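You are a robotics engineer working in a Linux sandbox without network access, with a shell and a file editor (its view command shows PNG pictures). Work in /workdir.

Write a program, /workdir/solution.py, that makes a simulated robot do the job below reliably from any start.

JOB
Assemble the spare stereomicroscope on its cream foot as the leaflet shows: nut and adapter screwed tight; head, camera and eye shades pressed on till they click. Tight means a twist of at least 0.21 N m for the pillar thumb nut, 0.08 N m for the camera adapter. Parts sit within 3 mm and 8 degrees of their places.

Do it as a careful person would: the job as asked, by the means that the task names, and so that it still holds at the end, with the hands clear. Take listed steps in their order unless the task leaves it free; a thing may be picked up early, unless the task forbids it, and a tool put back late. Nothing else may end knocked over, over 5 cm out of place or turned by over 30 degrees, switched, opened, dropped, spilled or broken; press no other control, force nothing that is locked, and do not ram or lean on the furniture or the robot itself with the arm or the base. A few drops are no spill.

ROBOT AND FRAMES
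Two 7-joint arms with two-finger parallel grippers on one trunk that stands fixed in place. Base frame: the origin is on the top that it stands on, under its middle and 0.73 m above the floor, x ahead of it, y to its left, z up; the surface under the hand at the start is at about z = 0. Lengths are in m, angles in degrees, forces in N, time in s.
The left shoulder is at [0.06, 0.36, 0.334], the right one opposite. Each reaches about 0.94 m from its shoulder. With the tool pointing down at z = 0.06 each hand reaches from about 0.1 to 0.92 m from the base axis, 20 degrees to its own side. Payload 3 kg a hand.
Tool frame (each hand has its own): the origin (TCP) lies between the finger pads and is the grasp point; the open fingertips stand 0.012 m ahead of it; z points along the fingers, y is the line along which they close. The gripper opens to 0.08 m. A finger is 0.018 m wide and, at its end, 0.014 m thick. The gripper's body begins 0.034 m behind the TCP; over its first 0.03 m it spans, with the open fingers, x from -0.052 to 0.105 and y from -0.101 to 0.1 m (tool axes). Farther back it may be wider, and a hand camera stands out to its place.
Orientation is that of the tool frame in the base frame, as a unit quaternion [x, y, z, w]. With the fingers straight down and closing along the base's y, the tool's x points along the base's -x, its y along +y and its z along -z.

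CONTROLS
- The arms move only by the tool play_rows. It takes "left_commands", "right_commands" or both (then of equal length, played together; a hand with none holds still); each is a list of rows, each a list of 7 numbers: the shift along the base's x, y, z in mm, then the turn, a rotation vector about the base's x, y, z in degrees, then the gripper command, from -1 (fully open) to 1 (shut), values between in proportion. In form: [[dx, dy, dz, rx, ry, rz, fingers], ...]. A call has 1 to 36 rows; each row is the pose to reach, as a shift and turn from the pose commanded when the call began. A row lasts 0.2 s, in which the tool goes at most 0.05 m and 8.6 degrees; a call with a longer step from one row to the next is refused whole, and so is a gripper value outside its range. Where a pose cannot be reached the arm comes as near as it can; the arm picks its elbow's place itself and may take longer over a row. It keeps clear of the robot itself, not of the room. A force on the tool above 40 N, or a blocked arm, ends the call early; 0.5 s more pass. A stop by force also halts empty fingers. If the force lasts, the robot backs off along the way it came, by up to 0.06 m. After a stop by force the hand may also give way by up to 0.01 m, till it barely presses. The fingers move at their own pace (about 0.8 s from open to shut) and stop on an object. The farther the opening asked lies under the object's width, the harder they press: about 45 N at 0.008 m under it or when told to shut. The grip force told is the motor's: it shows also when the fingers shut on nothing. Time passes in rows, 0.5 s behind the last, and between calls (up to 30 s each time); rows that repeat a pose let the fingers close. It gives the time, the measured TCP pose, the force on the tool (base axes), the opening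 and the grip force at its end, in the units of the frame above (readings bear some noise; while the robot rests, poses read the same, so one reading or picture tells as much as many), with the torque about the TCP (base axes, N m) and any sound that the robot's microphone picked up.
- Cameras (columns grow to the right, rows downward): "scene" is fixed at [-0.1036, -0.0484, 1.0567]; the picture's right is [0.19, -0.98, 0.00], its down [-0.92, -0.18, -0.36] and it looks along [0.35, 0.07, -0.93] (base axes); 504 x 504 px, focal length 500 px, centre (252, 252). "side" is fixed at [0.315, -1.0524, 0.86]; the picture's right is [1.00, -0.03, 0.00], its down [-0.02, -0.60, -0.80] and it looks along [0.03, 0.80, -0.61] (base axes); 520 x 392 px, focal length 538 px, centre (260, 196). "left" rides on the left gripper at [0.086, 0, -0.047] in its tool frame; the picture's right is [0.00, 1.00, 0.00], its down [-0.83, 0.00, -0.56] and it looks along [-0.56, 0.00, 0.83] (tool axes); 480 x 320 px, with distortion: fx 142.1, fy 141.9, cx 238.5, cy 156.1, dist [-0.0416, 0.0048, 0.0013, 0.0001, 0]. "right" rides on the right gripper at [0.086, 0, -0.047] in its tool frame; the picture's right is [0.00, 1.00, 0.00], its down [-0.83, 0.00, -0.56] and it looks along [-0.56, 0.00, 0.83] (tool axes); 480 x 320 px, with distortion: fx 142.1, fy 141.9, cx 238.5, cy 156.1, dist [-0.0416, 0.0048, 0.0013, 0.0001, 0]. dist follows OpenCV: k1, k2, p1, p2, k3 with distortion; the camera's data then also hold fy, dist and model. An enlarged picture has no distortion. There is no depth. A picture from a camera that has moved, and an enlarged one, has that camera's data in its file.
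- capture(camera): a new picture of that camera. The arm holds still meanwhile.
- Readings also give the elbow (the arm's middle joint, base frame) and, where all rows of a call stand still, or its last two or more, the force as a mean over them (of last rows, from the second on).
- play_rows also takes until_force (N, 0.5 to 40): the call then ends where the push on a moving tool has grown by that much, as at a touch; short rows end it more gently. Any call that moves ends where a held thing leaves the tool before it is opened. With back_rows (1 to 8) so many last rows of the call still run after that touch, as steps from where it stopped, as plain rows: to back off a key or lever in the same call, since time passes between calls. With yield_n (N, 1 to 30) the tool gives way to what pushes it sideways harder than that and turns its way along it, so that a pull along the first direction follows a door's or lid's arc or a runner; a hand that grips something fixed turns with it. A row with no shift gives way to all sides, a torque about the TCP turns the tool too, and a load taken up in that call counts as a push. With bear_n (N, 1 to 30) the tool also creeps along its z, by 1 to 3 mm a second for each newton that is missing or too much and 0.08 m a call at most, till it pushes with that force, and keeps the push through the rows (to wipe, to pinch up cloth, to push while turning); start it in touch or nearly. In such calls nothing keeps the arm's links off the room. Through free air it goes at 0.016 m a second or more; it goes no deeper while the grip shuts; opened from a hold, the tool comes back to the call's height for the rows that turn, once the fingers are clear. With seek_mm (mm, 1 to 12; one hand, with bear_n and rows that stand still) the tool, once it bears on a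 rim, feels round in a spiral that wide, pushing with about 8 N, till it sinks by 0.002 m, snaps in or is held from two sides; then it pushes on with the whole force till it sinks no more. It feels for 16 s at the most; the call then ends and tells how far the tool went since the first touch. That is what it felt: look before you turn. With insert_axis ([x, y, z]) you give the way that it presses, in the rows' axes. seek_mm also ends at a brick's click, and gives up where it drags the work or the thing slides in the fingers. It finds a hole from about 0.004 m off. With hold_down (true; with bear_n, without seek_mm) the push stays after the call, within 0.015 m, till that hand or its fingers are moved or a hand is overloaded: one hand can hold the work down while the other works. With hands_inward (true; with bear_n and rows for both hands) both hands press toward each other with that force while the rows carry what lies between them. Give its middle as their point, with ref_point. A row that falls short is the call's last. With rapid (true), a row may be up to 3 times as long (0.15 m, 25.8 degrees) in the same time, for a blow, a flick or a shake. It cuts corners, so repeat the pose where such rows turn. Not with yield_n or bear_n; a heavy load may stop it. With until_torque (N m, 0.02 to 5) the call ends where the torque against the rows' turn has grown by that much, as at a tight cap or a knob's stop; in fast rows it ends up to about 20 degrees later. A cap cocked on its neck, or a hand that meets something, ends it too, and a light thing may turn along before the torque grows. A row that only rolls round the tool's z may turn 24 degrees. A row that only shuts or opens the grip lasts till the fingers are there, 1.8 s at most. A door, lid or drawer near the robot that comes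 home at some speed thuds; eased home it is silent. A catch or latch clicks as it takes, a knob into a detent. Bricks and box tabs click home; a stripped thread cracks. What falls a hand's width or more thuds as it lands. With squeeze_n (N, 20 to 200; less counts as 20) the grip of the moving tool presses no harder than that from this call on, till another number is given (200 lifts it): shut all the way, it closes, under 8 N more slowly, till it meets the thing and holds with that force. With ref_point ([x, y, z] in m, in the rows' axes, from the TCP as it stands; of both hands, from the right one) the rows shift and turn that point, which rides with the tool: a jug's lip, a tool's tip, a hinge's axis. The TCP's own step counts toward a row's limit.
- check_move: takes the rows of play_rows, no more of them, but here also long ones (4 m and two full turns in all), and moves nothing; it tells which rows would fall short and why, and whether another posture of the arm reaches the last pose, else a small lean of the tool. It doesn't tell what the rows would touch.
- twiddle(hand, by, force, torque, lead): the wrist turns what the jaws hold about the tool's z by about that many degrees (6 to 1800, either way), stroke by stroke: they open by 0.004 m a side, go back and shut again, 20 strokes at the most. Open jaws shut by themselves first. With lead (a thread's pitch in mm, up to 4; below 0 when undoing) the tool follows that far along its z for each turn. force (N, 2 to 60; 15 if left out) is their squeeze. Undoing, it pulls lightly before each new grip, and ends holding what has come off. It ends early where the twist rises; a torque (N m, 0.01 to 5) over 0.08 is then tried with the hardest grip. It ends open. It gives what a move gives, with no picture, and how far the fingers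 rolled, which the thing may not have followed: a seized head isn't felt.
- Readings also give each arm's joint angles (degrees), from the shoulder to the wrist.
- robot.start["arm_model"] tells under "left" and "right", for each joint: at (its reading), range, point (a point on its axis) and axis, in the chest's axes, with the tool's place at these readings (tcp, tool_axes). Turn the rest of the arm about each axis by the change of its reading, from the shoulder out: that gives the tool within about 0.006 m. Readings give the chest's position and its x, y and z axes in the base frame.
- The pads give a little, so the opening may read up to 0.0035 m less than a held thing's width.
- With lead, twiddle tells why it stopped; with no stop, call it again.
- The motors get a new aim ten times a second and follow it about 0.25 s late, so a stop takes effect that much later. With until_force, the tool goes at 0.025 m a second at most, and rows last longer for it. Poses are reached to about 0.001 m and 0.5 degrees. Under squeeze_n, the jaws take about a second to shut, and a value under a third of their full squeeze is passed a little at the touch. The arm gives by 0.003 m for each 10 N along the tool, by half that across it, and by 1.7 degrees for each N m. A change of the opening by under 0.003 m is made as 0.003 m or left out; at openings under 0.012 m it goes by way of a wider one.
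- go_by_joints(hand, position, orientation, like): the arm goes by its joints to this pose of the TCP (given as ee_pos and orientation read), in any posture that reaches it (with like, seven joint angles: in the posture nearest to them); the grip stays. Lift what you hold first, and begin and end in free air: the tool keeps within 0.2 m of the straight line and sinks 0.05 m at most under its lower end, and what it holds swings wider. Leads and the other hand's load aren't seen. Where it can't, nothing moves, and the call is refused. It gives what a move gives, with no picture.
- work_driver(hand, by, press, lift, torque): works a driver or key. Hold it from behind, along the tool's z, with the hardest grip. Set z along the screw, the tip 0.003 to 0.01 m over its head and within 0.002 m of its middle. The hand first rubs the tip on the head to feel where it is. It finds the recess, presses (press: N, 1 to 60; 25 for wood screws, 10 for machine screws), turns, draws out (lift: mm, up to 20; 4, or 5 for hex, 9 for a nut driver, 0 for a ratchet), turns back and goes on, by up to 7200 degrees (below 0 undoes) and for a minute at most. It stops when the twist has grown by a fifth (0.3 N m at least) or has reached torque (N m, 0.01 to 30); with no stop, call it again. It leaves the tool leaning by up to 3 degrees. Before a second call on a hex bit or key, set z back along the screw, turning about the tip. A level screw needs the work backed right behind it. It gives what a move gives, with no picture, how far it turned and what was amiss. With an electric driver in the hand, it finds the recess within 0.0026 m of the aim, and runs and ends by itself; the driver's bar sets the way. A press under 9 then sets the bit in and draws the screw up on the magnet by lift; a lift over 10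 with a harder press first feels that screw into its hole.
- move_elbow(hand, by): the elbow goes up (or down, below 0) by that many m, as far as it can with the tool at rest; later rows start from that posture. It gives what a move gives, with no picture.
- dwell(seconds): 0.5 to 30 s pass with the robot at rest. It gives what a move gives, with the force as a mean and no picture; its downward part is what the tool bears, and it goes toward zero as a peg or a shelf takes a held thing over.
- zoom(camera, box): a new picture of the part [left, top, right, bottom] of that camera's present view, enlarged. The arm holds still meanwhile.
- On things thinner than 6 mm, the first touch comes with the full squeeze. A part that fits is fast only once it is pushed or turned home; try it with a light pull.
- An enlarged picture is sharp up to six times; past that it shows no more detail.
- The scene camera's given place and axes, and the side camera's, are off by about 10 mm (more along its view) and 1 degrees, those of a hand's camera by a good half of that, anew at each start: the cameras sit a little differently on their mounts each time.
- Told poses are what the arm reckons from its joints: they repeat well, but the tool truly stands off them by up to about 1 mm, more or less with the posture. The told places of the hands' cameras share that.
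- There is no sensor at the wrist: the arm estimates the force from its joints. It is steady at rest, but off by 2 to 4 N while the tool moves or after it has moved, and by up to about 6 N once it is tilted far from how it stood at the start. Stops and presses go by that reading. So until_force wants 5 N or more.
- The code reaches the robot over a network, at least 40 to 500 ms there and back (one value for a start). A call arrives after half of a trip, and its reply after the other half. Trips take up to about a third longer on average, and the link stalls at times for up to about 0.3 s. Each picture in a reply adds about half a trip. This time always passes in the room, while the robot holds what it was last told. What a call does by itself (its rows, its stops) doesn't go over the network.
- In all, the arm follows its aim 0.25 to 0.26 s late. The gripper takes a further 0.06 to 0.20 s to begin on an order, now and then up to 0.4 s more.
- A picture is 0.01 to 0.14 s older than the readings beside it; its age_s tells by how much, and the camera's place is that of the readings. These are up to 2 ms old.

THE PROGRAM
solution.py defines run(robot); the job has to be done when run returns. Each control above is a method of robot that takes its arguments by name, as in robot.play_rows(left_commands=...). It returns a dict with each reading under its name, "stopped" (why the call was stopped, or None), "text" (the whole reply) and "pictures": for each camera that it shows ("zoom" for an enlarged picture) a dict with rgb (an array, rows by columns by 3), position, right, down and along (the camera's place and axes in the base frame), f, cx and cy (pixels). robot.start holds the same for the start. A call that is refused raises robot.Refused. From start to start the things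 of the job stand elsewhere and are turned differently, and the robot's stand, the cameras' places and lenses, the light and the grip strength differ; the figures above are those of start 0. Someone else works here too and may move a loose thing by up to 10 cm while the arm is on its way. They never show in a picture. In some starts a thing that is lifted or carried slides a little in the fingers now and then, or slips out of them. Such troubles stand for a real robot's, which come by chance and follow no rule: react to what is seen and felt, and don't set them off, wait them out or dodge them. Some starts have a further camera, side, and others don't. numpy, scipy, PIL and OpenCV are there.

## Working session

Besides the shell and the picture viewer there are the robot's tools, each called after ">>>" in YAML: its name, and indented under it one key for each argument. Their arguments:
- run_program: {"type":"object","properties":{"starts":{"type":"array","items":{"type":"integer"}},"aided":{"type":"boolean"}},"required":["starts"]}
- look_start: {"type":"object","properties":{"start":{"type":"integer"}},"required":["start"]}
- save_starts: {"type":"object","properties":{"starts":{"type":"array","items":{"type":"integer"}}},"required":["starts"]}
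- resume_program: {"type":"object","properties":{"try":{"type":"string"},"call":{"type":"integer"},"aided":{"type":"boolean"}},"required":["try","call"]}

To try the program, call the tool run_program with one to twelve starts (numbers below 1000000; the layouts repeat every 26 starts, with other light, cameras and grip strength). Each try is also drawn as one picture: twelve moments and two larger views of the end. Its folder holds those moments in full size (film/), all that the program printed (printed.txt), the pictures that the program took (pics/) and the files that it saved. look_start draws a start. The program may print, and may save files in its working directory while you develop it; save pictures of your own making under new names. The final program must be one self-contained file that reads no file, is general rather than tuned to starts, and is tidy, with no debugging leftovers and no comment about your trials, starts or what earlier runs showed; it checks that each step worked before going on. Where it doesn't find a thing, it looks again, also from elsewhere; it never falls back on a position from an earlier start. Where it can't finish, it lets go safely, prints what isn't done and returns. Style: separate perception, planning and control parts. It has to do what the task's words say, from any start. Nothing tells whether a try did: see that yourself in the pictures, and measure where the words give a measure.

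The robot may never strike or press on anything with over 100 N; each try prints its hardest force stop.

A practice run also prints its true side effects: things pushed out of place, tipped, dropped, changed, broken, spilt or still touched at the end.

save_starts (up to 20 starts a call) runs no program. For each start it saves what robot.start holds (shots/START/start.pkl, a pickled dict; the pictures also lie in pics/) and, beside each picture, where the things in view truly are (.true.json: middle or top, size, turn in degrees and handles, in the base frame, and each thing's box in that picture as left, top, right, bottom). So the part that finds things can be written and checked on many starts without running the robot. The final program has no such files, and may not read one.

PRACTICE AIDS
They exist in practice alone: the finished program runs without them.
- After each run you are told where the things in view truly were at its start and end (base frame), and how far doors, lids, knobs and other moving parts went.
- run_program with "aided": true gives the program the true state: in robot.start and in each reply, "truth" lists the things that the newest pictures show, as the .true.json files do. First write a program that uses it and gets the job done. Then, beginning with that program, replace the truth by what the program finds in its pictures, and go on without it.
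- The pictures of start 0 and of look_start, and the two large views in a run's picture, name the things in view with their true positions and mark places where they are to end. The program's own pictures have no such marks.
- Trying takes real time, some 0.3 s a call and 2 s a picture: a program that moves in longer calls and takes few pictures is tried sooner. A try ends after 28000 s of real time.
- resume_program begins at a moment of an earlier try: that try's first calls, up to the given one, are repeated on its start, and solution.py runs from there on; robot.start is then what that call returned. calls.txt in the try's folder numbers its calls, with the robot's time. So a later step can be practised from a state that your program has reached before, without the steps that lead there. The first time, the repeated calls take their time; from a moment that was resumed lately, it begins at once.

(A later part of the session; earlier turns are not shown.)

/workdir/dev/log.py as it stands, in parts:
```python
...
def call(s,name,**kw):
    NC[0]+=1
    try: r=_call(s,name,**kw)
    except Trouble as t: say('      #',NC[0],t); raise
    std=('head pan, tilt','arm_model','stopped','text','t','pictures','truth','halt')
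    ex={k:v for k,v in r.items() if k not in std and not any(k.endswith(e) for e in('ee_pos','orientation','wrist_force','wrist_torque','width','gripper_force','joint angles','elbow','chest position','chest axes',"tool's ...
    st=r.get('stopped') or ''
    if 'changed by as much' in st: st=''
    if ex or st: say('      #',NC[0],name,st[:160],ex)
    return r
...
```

>>> run_program:
  starts: [0]

```text
start 0: the program ran to its end; ended at 940 s after 458 calls; force stops 2, the hardest at 40 N; side effects: none; picture: runs/030_start0/film.png
truly, at the start (base frame, m): microscope foot middle [0.371, 0.078, 0.076], turned -73.0 degrees; stage disc middle [0.323, 0.276, 0.005], turned 160.0 degrees; stage clip middle [0.454, 0.213, 0.009], turned 159.0 degrees; stage clip middle [0.402, 0.358, 0.009], turned -118.0 degrees; stop collar middle [0.403, 0.27, 0.012], turned -174.0 degrees; focus arm middle [0.448, 0.479, 0.024], turned -96.0 degrees; blue focus wheel middle [0.335, 0.396, 0.01], turned 88.0 degrees; blue focus wheel middle [0.258, 0.377, 0.01], turned 79.0 degrees; yellow-banded light ring middle [0.198, -0.097, 0.018], turned 168.0 degrees; zoom objective middle [0.211, -0.288, 0.044], turned 174.0 degrees; ribbed zoom ring middle [0.323, -0.235, 0.01], turned -22.0 degrees; eyepiece middle [0.196, 0.0, 0.025], turned 167.0 degrees; eyepiece middle [0.431, -0.185, 0.025], turned -43.0 degrees; pillar thumb nut middle [0.227, 0.194, 0.01], turned 163.0 degrees; binocular head middle [0.295, -0.129, 0.035], turned -80.0 degrees; camera adapter middle [0.12, -0.105, 0.015], turned 119.0 degrees
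truly, at the end (base frame, m): microscope foot middle [0.371, 0.078, 0.076], turned -73.0 degrees; stage disc middle [0.346, 0.071, 0.021], turned -94.0 degrees; stage clip middle [0.342, 0.107, 0.029], turned -74.0 degrees; stage clip middle [0.363, 0.038, 0.029], turned 107.0 degrees; stop collar middle [0.426, 0.094, 0.078], turned 107.0 degrees; focus arm middle [0.38, 0.08, 0.114], turned -73.0 degrees; blue focus wheel middle [0.435, 0.064, 0.116], turned -163.0 degrees; blue focus wheel middle [0.416, 0.125, 0.116], turned 17.0 degrees; yellow-banded light ring middle [0.345, 0.069, 0.12], turned -174.0 degrees; zoom objective middle [0.345, 0.07, 0.138], turned 117.0 degrees; ribbed zoom ring middle [0.345, 0.069, 0.158], turned 12.0 degrees; eyepiece middle [0.196, 0.0, 0.025], turned 167.0 degrees; eyepiece middle [0.431, -0.185, 0.025], turned -43.0 degrees; pillar thumb nut middle [0.426, 0.094, 0.147], turned 55.0 degrees; binocular head middle [0.339, 0.068, 0.203], turned -73.0 degrees; camera adapter middle [0.357, 0.073, 0.232], turned 31.0 degrees
stage disc: the stage disc stays 3 mm above its seat
camera adapter: the fingers closed to 58 mm, which does not fit the binocular head
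Traceback (most recent call last):
  File "solution.py", line 2261, in run
    try: j.run()
         ~~~~~^^
  File "solution.py", line 2182, in run
    self.do(step)
    ~~~~~~~^^^^^^
  File "solution.py", line 2235, in f
    r=orig(s,*a,**k)
  File "solution.py", line 2171, in do
    return self.attempt(step)
           ~~~~~~~~~~~~^^^^^^
  File "solution.py", line 2145, in attempt
    self.fetch(step)
    ~~~~~~~~~~^^^^^^
  File "solution.py", line 2111, in fetch
    self.relay(parts[0])
               ~~~~~^^^
IndexError: list index out of range

calls 458 t 940.2 cpu 63
```

```bash
cd /workdir && wc -l solution.py && grep -v "find_load\|find_loose\|find_assembly" runs/030_start0/detail.txt | cut -c1-170 | awk '/== step 2 /{p=0} /== step 3 /{p=1} NR==1{p=1} p' | head -150
```

```text
2266 solution.py
  ROUTE right True [  49.    8.    4.  123.   -1.   50. -146.] [  55.    7.   -2.  123.    0.   50. -147.]
cal right [ 3.4  5.8 -2.2  0.5 -0.6  0.1] [371.   78.1  -0.1  -0.   -0.  -73.9]
  ROUTE left True [   1.   -1.   31.  139.   16.   52. -138.] [ -13.   -1.   45.  139.   16.   52. -139.]
cal left [  1.    3.2 -12.9   0.3   0.2  -0. ] [369.7  78.1  -0.1  -0.   -0.  -73.5]
loose 18 [('stage clip', 400, 358), ('focus wheel', 333, 397), ('focus arm', 446, 478), ('focus wheel', 256, 377), ('stage disc', 321, 276), ('zoom ring', 320, -235), ('c
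== step 0 stage disc call 97 t 129.8 foot [369.7  78.1 -73.5] head 0.0
  pick right [321. 276.   4.] up 1.00 grip [ 0.   0.  16.5  0.  15.   0. ] cost 1.1 0.0 0.4 [66. 47.  1. 77.  5. 70. 19.] [ 60.  19.  -1. 133. -30.  31. -67.]
    v19 bears_out stage disc [ 0.1  0.1 -0.8 -0.   0.  -0. ] 0.97 col 0.94
    v20 bears_out stage disc [-0.  0. -0.  0.  0. -0.] 0.98 col 0.70
    feel 112 8 free [-0.4 -0.4  0.4  0.2 -0.4 -0. ] [ 0.1 -0.7 -0.2]
    closed 113 53.9 44.5
    v21 find_fitted microscope foot [ 0.   0.1 -0.1  0.1  0.1  0. ] 0.72 
    v22 find_fitted microscope foot [-0.4  0.1 -0.5 -0.   0.  -0.2] 0.66 
    feel 122 7 HALT [ 0.  -0.2  2.8  0.2 -0.1 -0.4] [-0.6 -0.8  1.2]
    feel 123 7 HALT [ 0.2 -0.1  2.8  0.2  0.3  0.2] [-1.  -0.5  0.4]
      # 124 play_rows stopped in row 2 (right hand): the force on the tool passed its limit at 40 N (the readings are from after the stop); the commanded pose is now the 
    seek 124 [ 1.3 -1.3  3.1  0.  -0.1  0.1] [-1.  -3.3  2.4]
      # 125 play_rows  {'stops so far': '1, the hardest at 40 N'}
    feel 125 7 HALT [ 1.3 -1.2  3.1  0.  -0.1  0.1] [-0.6 -1.7  1.3]
      # 126 play_rows  {'stops so far': '1, the hardest at 40 N'}
    feel 126 7 HALT [ 1.3 -1.2  3.1  0.  -0.1  0.1] [ 0.  -1.3  1.5]
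      # 127 play_rows  {'the right tool went since the first touch': [0.0024, -0.0027, 0.0], 'stops so far': '1, the hardest at 40 N'}
    seek 127 [-2.2 -0.   2.7  0.2  0.1  2.5] [-2.8 -1.6  9. ]
      # 128 play_rows  {'stops so far': '1, the hardest at 40 N'}
    feel 128 7 HALT [-2.3  0.3  2.7  0.2 -0.1  1.2] [-3.4 -1.4  2.7]
      # 129 play_rows  {'stops so far': '1, the hardest at 40 N'}
    feel 129 7 HALT [-2.2  0.   2.8 -0.1 -0.4  0.8] [-0.5 -1.9  1.6]
      # 130 play_rows stopped in row 2 (right hand): the force on the tool passed its limit at 40 N (the readings are from after the stop); the commanded pose is now the 
    seek 130 [-1.7 -0.6  2.8  0.2 -0.3  0.2] [ 0.4 -1.3  2.7]
!! stage disc: the stage disc stays 3 mm above its seat
      # 131 play_rows  {'stops so far': '2, the hardest at 40 N'}
      # 132 play_rows  {'stops so far': '2, the hardest at 40 N'}
      # 133 go_by_joints  {'stops so far': '2, the hardest at 40 N'}
    v23 find_fitted microscope foot [ 0.5 -0.1 -0.1  0.1  0.1  0.2] 0.73 
      # 135 play_rows  {'stops so far': '2, the hardest at 40 N'}
    v24 find_fitted microscope foot [-0.  0. -0.  0. -0. -0.] 0.66 
      # 137 play_rows  {'stops so far': '2, the hardest at 40 N'}
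      # 138 play_rows  {'stops so far': '2, the hardest at 40 N'}
      # 139 play_rows  {'stops so far': '2, the hardest at 40 N'}
    feel 139 7 HALT [ 0.6 -0.2  2.3 -0.   0.3  0.1] [-1.1 -1.2  2.3]
      # 140 play_rows  {'stops so far': '2, the hardest at 40 N'}
    feel 140 7 HALT [ 0.5 -0.   2.3  0.1 -0.1 -0.1] [-0.5 -1.3  1.3]
      # 141 play_rows  {'stops so far': '2, the hardest at 40 N'}
      # 142 play_rows  {'stops so far': '2, the hardest at 40 N'}
    v25 find_fitted microscope foot [0.  0.4 0.2 0.  0.1 0.1] 0.6 
    v25 find_on_seat stage disc [-0.  -0.2 -0.7 -0.   0.1  0. ] 0.97 
    v25 bears_out stage disc [-0.  0. -0.  0.  0.  0.] 0.97 col 0.92
  ON SEAT stage disc [-0.5  0.3 -0.7 -0.   0.1  0. ]
== step 1 stage clip call 143 t 237.2 foot [371.6  77.9 -73.8] head 0.0
  pick left [400. 358.   9.] up 1.00 grip [   0.     0.    16.5   23.5   -0.  -178.5] cost 0.9 0.1 0.0 [-10.  -3.   6. 160.  24.  34.  37.] [ 49.  14.   1. 136.  -9.  44.
      # 144 play_rows  {'stops so far': '2, the hardest at 40 N'}
      # 145 play_rows  {'stops so far': '2, the hardest at 40 N'}
      # 146 go_by_joints  {'stops so far': '2, the hardest at 40 N'}
      # 147 play_rows  {'stops so far': '2, the hardest at 40 N'}
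    v26 bears_out stage clip [-0.  0.  0.  0.  0. -0.] 0.79 col 0.82
      # 149 play_rows  {'stops so far': '2, the hardest at 40 N'}
    v27 bears_out stage clip [-0.   0.1 -0.   0.   0.  -0.1] 0.79 col 0.78
      # 151 play_rows  {'stops so far': '2, the hardest at 40 N'}
      # 152 play_rows  {'stops so far': '2, the hardest at 40 N'}
    feel 152 8 free [-0.4 -0.4 -0.4  0.2 -0.1 -0.3] [ 0.2 -0.1  0.5]
      # 153 play_rows  {'stops so far': '2, the hardest at 40 N'}
    closed 153 15.7 44.4
      # 154 play_rows  {'stops so far': '2, the hardest at 40 N'}
      # 155 play_rows  {'stops so far': '2, the hardest at 40 N'}
      # 156 go_by_joints  {'stops so far': '2, the hardest at 40 N'}
      # 157 play_rows  {'stops so far': '2, the hardest at 40 N'}
      # 158 go_by_joints  {'stops so far': '2, the hardest at 40 N'}
    v28 find_fitted microscope foot [ 0.1 -0.  -0.1 -0.1  0.1 -0. ] 0.69 
      # 160 play_rows  {'stops so far': '2, the hardest at 40 N'}
    v29 find_fitted microscope foot [-0.1  0.  -0.2 -0.1  0.2  0.2] 0.57 
      # 162 play_rows  {'stops so far': '2, the hardest at 40 N'}
      # 163 play_rows  {'stops so far': '2, the hardest at 40 N'}
      # 164 play_rows  {'stops so far': '2, the hardest at 40 N'}
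    feel 164 7 HALT [-0.7 -0.1 -1.  -0.2 -0.1  0.3] [-0.2  1.4  1.9]
      # 165 play_rows  {'stops so far': '2, the hardest at 40 N'}
    feel 165 7 HALT [-0.8 -0.1 -1.  -0.2 -0.1  0.2] [0.8 1.8 1.2]
      # 166 play_rows  {'stops so far': '2, the hardest at 40 N'}
      # 167 play_rows  {'stops so far': '2, the hardest at 40 N'}
    v30 find_fitted microscope foot [ 0.2  0.   0.5 -0.1 -0.1 -0.2] 0.67 
    v30 find_on_seat stage clip [-0.   0.  -0.2 -0.4  0.1 -0.5] 0.6 
    v30 bears_out stage clip [ 0. -0. -0.  0. -0. -0.] 0.6 col 0.99
  ON SEAT stage clip [-0.   0.5 -0.2 -0.4  0.1 -0.5]
== step 3 stop collar call 195 t 330.0 foot [370.3  78.4 -74.4] head 0.0
  pick right [401. 270.  12.] up 1.00 grip [ 0.  0. 26.  0. -0. 90.] cost 3.0 0.0 2.9 [ 62.  43.  -0.  85.  -0.  51. -33.] [ 56.  12.  -5. 118.   1.  50.  35.]
      # 196 play_rows  {'stops so far': '2, the hardest at 40 N'}
    v36 bears_out stop collar [-0.1  0.2 -0.6  0.   0.   0. ] 0.56 col 0.91
      # 198 play_rows  {'stops so far': '2, the hardest at 40 N'}
    v37 bears_out stop collar [-0.1  0.3 -0.4  0.   0.  -0. ] 0.68 col 0.95
      # 200 play_rows  {'stops so far': '2, the hardest at 40 N'}
      # 201 play_rows  {'stops so far': '2, the hardest at 40 N'}
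    feel 201 8 free [ 0.4  0.5 -0.   0.1  0.2 -0.2] [-1. -1.  2.]
      # 202 play_rows  {'stops so far': '2, the hardest at 40 N'}
    closed 202 35.7 45.3
      # 203 play_rows  {'stops so far': '2, the hardest at 40 N'}
      # 204 play_rows  {'stops so far': '2, the hardest at 40 N'}
      # 205 go_by_joints  {'stops so far': '2, the hardest at 40 N'}
    v38 find_fitted microscope foot [-0.  -0.  -0.   0.   0.   0.1] 0.78 
      # 207 play_rows  {'stops so far': '2, the hardest at 40 N'}
    v39 find_fitted microscope foot [ 0.1  0.  -0.1  0.   0.  -0.1] 0.78 
      # 209 play_rows  {'stops so far': '2, the hardest at 40 N'}
      # 210 play_rows  {'stops so far': '2, the hardest at 40 N'}
      # 211 play_rows  {'stops so far': '2, the hardest at 40 N'}
    feel 211 7 free [ 0.2 -0.3 27.5  0.1  0.3 -0.2] [-0.5 -1.3  0.8]
      # 212 play_rows  {'stops so far': '2, the hardest at 40 N'}
      # 213 play_rows  {'stops so far': '2, the hardest at 40 N'}
    v40 find_fitted microscope foot [-0.3  0.4  0.1 -0.1  0.2  0.2] 0.6 
    v40 find_on_seat stop collar [-0.1 -0.2 -1.  -1.  -0.  -0.6] 0.67 
    v40 bears_out stop collar [-0. -0. -0. -0.  0. -0.] 0.67 col 0.99
  ON SEAT stop collar [-0.1 -0.7 -1.  -1.  -0.  -0.6]
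== step 4 focus arm call 214 t 359.5 foot [370.9  79.8 -73.9] head 0.0
  pick left [446. 478.  24.] up 1.00 grip [  0. -36.  33.   0.  -0.  90.] cost 1.3 0.0 1.3 [  5.   0. -22. 154.   0.  26. -23.] [ 36. -13.   4. 147.   1.  46.  55.]
      # 215 play_rows  {'stops so far': '2, the hardest at 40 N'}
      # 216 go_by_joints  {'stops so far': '2, the hardest at 40 N'}
      # 217 play_rows  {'stops so far': '2, the hardest at 40 N'}
      # 218 go_by_joints  {'stops so far': '2, the hardest at 40 N'}
      # 219 play_rows  {'stops so far': '2, the hardest at 40 N'}
      # 220 go_by_joints  {'stops so far': '2, the hardest at 40 N'}
  ROUTE left True [ -1.   0. -15. 154.   1.  26. -24.] [  5.   0. -22. 154.   0.  26. -23.]
    v41 bears_out focus arm [ 0.  -0.  -0.1 -0.   0.1  0. ] 0.57 col 0.93
      # 222 play_rows  {'stops so far': '2, the hardest at 40 N'}
    v42 bears_out focus arm [-0.   0.  -0.2  0.   0.1  0. ] 0.61 col 0.70
      # 224 play_rows  {'stops so far': '2, the hardest at 40 N'}
      # 225 play_rows  {'stops so far': '2, the hardest at 40 N'}
    feel 225 8 free [ 0.5  0.   0.  -0.2 -0.1 -0. ] [0.2 0.8 1.3]
      # 226 play_rows  {'stops so far': '2, the hardest at 40 N'}
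    closed 226 29.9 44.5
      # 227 play_rows  {'stops so far': '2, the hardest at 40 N'}
      # 228 play_rows  {'stops so far': '2, the hardest at 40 N'}
      # 229 go_by_joints  {'stops so far': '2, the hardest at 40 N'}
    v43 find_fitted microscope foot [ 0.1  0.1  0.  -0.   0.  -0.2] 0.73 
      # 231 play_rows  {'stops so far': '2, the hardest at 40 N'}
    v44 find_fitted microscope foot [ 0.   0.1 -0.  -0.   0.   0.1] 0.75 
      # 233 play_rows  {'stops so far': '2, the hardest at 40 N'}
      # 234 play_rows  {'stops so far': '2, the hardest at 40 N'}
      # 235 play_rows  {'stops so far': '2, the hardest at 40 N'}
    feel 235 7 HALT [ 0.2  0.5 12.1 -0.1  0.   0.1] [ 2.2  0.9 -3.7]
      # 236 play_rows  {'stops so far': '2, the hardest at 40 N'}
    feel 236 7 HALT [ 0.3  0.6  0.   0.2 -0.1  0.1] [ 1.8  2.1 -1.6]
      # 237 play_rows  {'stops so far': '2, the hardest at 40 N'}
    feel 237 7 HALT [ 0.3  0.6 -0.2  0.1 -0.1 -0.4] [ 0.7  2.5 -1.7]
      # 238 play_rows  {'stops so far': '2, the hardest at 40 N'}
      # 239 play_rows  {'stops so far': '2, the hardest at 40 N'}
    v45 find_fitted microscope foot [ 0.1 -0.3  0.2  0.1  0.   0. ] 0.79 
    v45 find_on_seat focus arm [ 0.1 -0.  -0.2  0.6  0.1 -0.2] 0.51 
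    v45 bears_out focus arm [ 0. -0.  0.  0. -0. -0.] 0.5 col 0.98
  ON SEAT focus arm [ 0.1  0.7 -0.2  0.6  0.1 -0.2]
== step 5 pillar thumb nut call 240 t 404.8 foot [369.5  78.3 -73.5] head 0.0
  pick right [225. 194.   9.] up 1.00 grip [ 0.   0.  16.5  0.   0.   0. ] cost 0.1 0.0 0.1 [ 72.  24.   1. 121.  -1.  35.  29.] [ 55.  13.  -4. 118.   1.  49.  49.]
      # 241 play_rows  {'stops so far': '2, the hardest at 40 N'}
      # 242 go_by_joints  {'stops so far': '2, the hardest at 40 N'}
```

```bash
cd /workdir && sed -i "s/std=('head pan, tilt',/std=('stops so far','head pan, tilt',/" dev/log.py && cat > dev/d.sh <<'EOF'
#!/bin/bash
# d.sh run start firststep laststep [exclude regex]
f=$(ls /workdir/runs/$(printf %03d $1)_start*/detail.txt); awk -v a="$2" -v b="$3" '/^== step/{s=$3} s>=a && s<=b' $f | grep -v "^      # [0-9]* [a-z_]*  {'stops so far[^}]*}$" | grep -v "${4:-NOTHING}" | sed -E 's/ +/ /g' | cut -c1-${W:-150}
EOF
chmod +x dev/d.sh; dev/d.sh 30 5 12 "find_load\|find_loose\|bears_out\|find_assembly\|8 free\|find_on_seat"
```

```text
== step 5 pillar thumb nut call 240 t 404.8 foot [369.5 78.3 -73.5] head 0.0
 pick right [225. 194. 9.] up 1.00 grip [ 0. 0. 16.5 0. 0. 0. ] cost 0.1 0.0 0.1 [ 72. 24. 1. 121. -1. 35. 29.] [ 55. 13. -4. 118. 1. 49. 49.]
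 closed 254 30.2 45.7
 v48 find_fitted focus arm [ 0.2 0.2 -0. 0. 0. -0.3] 0.41 
 v49 find_fitted focus arm [ 0. -0.8 -0.2 -0. -0.1 -0.1] 0.38 
 feel 263 7 HALT [ 1. -0.2 7.8 0.1 0.3 -0. ] [ 1. -0.8 0.2]
 feel 264 7 HALT [ 1.1 -0.2 7.8 0.3 0. -0. ] [ 1.7 -1.3 0.5]
 v50 find_fitted focus arm [-0. 0.5 0. -0. -0. 0.1] 0.48 
 ON SEAT pillar thumb nut [-0.3 -0.8 9.3 -1.2 0. 0. ]
 screw left 0.0 [ 40. -8. -5. 143. 0. 46. -39.]
 v51 find_fitted pillar thumb nut [ 0.2 -0.7 -0.1 0. 0. -0. ] 0.38 
 v52 find_fitted pillar thumb nut [ 0.1 0. 0.1 -0.1 0.1 -0. ] 0.34 
 # 281 twiddle the twist at the wrist rose to the torque asked for {'stops so far': '2, the hardest at 40 N', 'fingers rolled': 683.0, 'strokes': 6}
 v53 find_fitted focus arm [ 0.5 -0.2 0.1 0.1 0.1 0.7] 0.63 
 ON SEAT pillar thumb nut [ 0.2 -0.3 -0.9 0.5 0.3 -0. ]
== step 6 focus wheel call 283 t 641.5 foot [370.6 79.6 -73.9] head 0.0
 pick left [333. 397. 10.] up 1.00 grip [ 0. 0. 18. 0. 30. 0.] cost 2.8 0.0 1.3 [ -4. -3. -3. 158. -4. 55. -3.] [ 53. 51. 1. 78. -27. 107. -185.]
 ROUTE left True [-10. -3. 4. 158. -4. 55. -3.] [ -4. -3. -3. 158. -4. 55. -3.]
 closed 291 36.2 44.4
 v56 find_fitted focus arm [-0.3 0.1 -0.3 -0. 0. 0.4] 0.46 
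 v57 find_fitted focus arm [ 0.5 0.4 -0.3 0. 0. 0.5] 0.45 
 feel 302 7 HALT [-0.4 -0.4 -0.5 -0.2 0.2 0.1] [0.9 2.2 0.8]
 feel 303 7 HALT [-0.4 -0.3 -0.5 0.2 0.1 0.2] [ 0.4 2.6 -0.4]
 v58 find_fitted focus arm [-0.1 -0.2 -0.1 -0. 0. 0.4] 0.43 
 ON SEAT focus wheel [ 0.6 -0.3 1.4 0.4 0.1 -0. ]
== step 7 focus wheel call 306 t 680.8 foot [370.1 79.2 -73.7] head 0.0
 pick left [256. 377. 10.] up 1.00 grip [ 0. 0. 18. 0. 45. 0.] cost 2.7 0.2 0.2 [ 1. -3. -5. 162. -3. 66. -1.] [ -5. 19. 4. 143. 59. 77. -95.]
 closed 316 36.8 44.7
 v61 find_fitted focus arm [ 0. 0.1 -0.4 0.1 -0. 0.3] 0.34 
 v62 find_fitted focus arm [ 0.5 0.3 -0.4 0.1 0. -0.6] 0.58 
 feel 324 7 HALT [ 0.6 0.1 -2.1 -0.3 -0.1 -0. ] [-0.7 -0.7 1. ]
 feel 325 7 HALT [ 0.5 0.4 -2.1 0.3 0.1 -0. ] [-0.6 -0.1 0.9]
 v63 find_fitted focus arm [-0.4 -0.6 -0.5 0.1 0. -0.5] 0.6 
 ON SEAT focus wheel [-0.2 -0.3 -1.9 0.2 0.2 -0. ]
== step 8 light ring call 328 t 718.9 foot [369.5 79.5 -73.4] head 0.0
 pick left [196. -97. 18.] up 1.00 grip [ 0. 0. 35. 0. 0. 0.] cost 0.4 0.4 0.0 [ 71. 8. 3. 142. -1. 30. 29.] [ 45. -14. 0. 153. 0. 41. 17.]
 closed 339 58.3 45.0
 v66 find_fitted focus arm [-0.2 0.3 -0. 0. 0. 0.2] 0.53 
 v67 find_fitted focus arm [-0. -0.1 0. 0. -0. 0.1] 0.53 
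 feel 348 7 HALT [-0. 0.2 3.1 0. 0.3 -0.1] [-0.7 1.8 -0.3]
 feel 349 7 HALT [0. 0.1 2.7 0.1 0.1 0.1] [-0.4 1.5 -0.1]
 # 350 play_rows stopped in row 2 (left hand): it sank and bears again, or is held from two sides; the commanded pose is now the measured one {'the le
 seek 350 [-0.4 -0.2 2.1 0.1 -0.2 1.2] [1.8 1.3 1.8]
 v68 find_fitted focus arm [ 0.2 -0.1 0. -0. -0. 0.3] 0.5 
 ON SEAT light ring [-0.1 -0.5 -1.2 -0.4 0.4 0. ]
== step 9 zoom objective call 353 t 759.1 foot [370.1 78.7 -73.5] head 0.0
 pick left [ 211. -286. 44.] up 1.00 grip [ 0. 0. 77. 0. 30. 0.] cost 2.3 0.8 0.0 [71. 40. -1. 82. 26. 78. 45.] [ 38. -4. 12. 130. -11. 82. -19.]
 closed 361 41.8 44.7
 v71 find_fitted light ring [ 0.1 0.1 0. 0. -0. 0. ] 0.79 
 v72 find_fitted light ring [ 0. 0.1 -0. 0. -0. 0. ] 0.75 
 feel 370 7 HALT [-0. 0. -1.2 -0.2 0. 0.1] [ 1.1 1.7 -2.3]
 feel 371 7 HALT [-0. 0. -1.1 -0.2 0. 0.1] [ 2.4 2.2 -2. ]
 v73 find_fitted light ring [-0.4 -0.2 0. 0. -0. 0. ] 0.81 
 ON SEAT zoom objective [-0.1 -0.6 -1.8 -0.1 0.5 -0. ]
== step 10 zoom ring call 374 t 792.9 foot [369.8 78.4 -73.5] head 0.0
 pick left [ 320. -235. 10.] up 1.00 grip [ 0. 0. 18. 0. 0. 0.] cost 1.0 0.8 0.2 [ 67. 33. -1. 105. 1. 42. -39.] [ 48. -19. -3. 150. -1. 49. -27.]
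 closed 382 55.1 45.0
 v76 find_fitted zoom objective [ 0.2 -0.3 -0.2 -0. 0. -0. ] 0.67 
 v77 find_fitted zoom objective [ 0.6 -0.1 -0.1 -0.1 -0. -0. ] 0.69 
 feel 391 7 HALT [-0.3 0.4 -0.6 -0.2 -0.1 -0.1] [1.8 1.7 1. ]
 feel 392 7 HALT [-0.1 0.4 -0.7 0.1 -0. 0. ] [1.6 2.4 1.1]
 v78 find_fitted zoom objective [ 0.4 -0. -0.3 0. 0. -0. ] 0.81 
 ON SEAT zoom ring [-0.1 -0.4 -0.6 -0. -0.1 -0. ]
== step 11 binocular head call 395 t 824.4 foot [369.9 78.2 -73.6] head 0.0
 pick left [ 294. -129. 35.] up 1.00 grip [ 0. 0. 40. 0. 0. 0.] cost 0.0 0.0 0.0 [ 64. 16. -0. 129. 0. 35. -17.] [ 43. -21. 3. 149. 1. 52. -29.]
 closed 403 55.7 45.1
 v81 find_fitted zoom objective [ 1.1 -0.4 0. 0. 0. 0. ] 0.74 
 v82 find_fitted zoom objective [-0.1 0. 0. 0. 0. 0. ] 0.76 
 feel 412 7 HALT [-0.3 0.6 0.5 0. 0. -0.2] [ 2.4 1.1 -2.8]
 feel 413 7 free [-0.1 0.3 1.2 0.1 -0. 0.2] [ 4.4 4. -1.2]
 feel 414 10.0 HALT [-0.3 0.6 0.8 0.1 -0.2 0.1] [ 3.2 4.2 -1.3]
 feel 415 14.0 HALT [-0.1 0.4 0.8 0.3 -0.1 0.3] [ 3.2 3.2 -0.4]
 feel 416 18.0 HALT [ 0. 0.5 0.7 0.1 -0. 0.1] [2.5 2.1 0.2]
 feel 417 22.0 HALT [ 0.5 0.6 0.6 -0.1 -0.2 0.1] [ 2.5 4. -0.7]
 # 418 play_rows {'heard': 'snap', 'stops so far': '2, the hardest at 40 N'}
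 feel 418 26.0 HALT [ 0.2 0.7 -0.4 0.3 -0.2 0.2] [ 2.1 2.6 -2.1]
 v83 find_fitted zoom objective [-0. 0. 0. 0. 0. 0.] 0.0 
 ON SEAT binocular head [ 0.2 0.8 -0.7 0.1 0.1 -0.2]
== step 12 camera adapter call 421 t 860.9 foot [370.1 78.2 -73.5] head 0.0
 pick left [ 122. -103. 14.] up -0.00 grip [ 3.9 0. 22. 0. 75. 0. ] cost 5.4 1.6 0.0 [ 83. 14. -2. 133. 7. 47. -167.] [ 11. 7. 8. 128. 50. 104. 35.]
 closed 431 28.7 45.5
 v86 find_fitted binocular head [ 0. -0. -0. -0. -0. -0.1] 0.47 
 v87 find_fitted binocular head [ 0.5 0.1 0.1 -0. 0. 0.3] 0.61 
 feel 444 7 HALT [ 0.8 -0.1 4.4 -0.1 0.2 0.3] [ 0.8 -1.1 2.1]
 feel 445 7 HALT [ 1. -0.1 4.4 -0.1 0. 0.2] [ 0.1 -0.2 1.6]
 v88 find_fitted binocular head [-0.4 -0.2 -0.1 0. 0. 0.8] 0.71 
 ON SEAT camera adapter [-0.4 0.6 6.3 0.3 0.1 0. ]
 steady left [ 38. 0. 25. 127.3 -0. 127.3] 1.6 [ 60. 59. -1. 66. -23. 143. -199.]
 ROUTE left True [ 54. 59. 9. 66. -26. 144. -194.] [ 60. 59. -1. 66. -23. 143. -199.]
 feel 455 7 free [-0.4 -1.1 -0.2 -0.2 0.1 0. ] [1.4 1.1 1.3]
 closed 456 57.7 44.2
!! camera adapter: the fingers closed to 58 mm, which does not fit the binocular head
!! Traceback (most recent call last):
 File "solution.py", line 2261, in run
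 try: j.run()
 ~~~~~^^
 File "solution.py", line 2182, in run
 self.do(step)
 ~~~~~~~^^^^^^
 File "solution.py", line 2235, in f
 r=orig(s,*a,**k)
 File "solution.py", line 2171, in do
 return self.attempt(step)
 ~~~~~~~~~~~~^^^^^^
 File "solution.py", line 2145, in attempt
 self.fetch(step)
 ~~~~~~~~~~^^^^^^
 File "solution.py", line 2111, in fetch
 self.relay(parts[0])
 ~~~~~^^^
IndexError: list index out of range

!! calls 458 t 940.2 cpu 63
```

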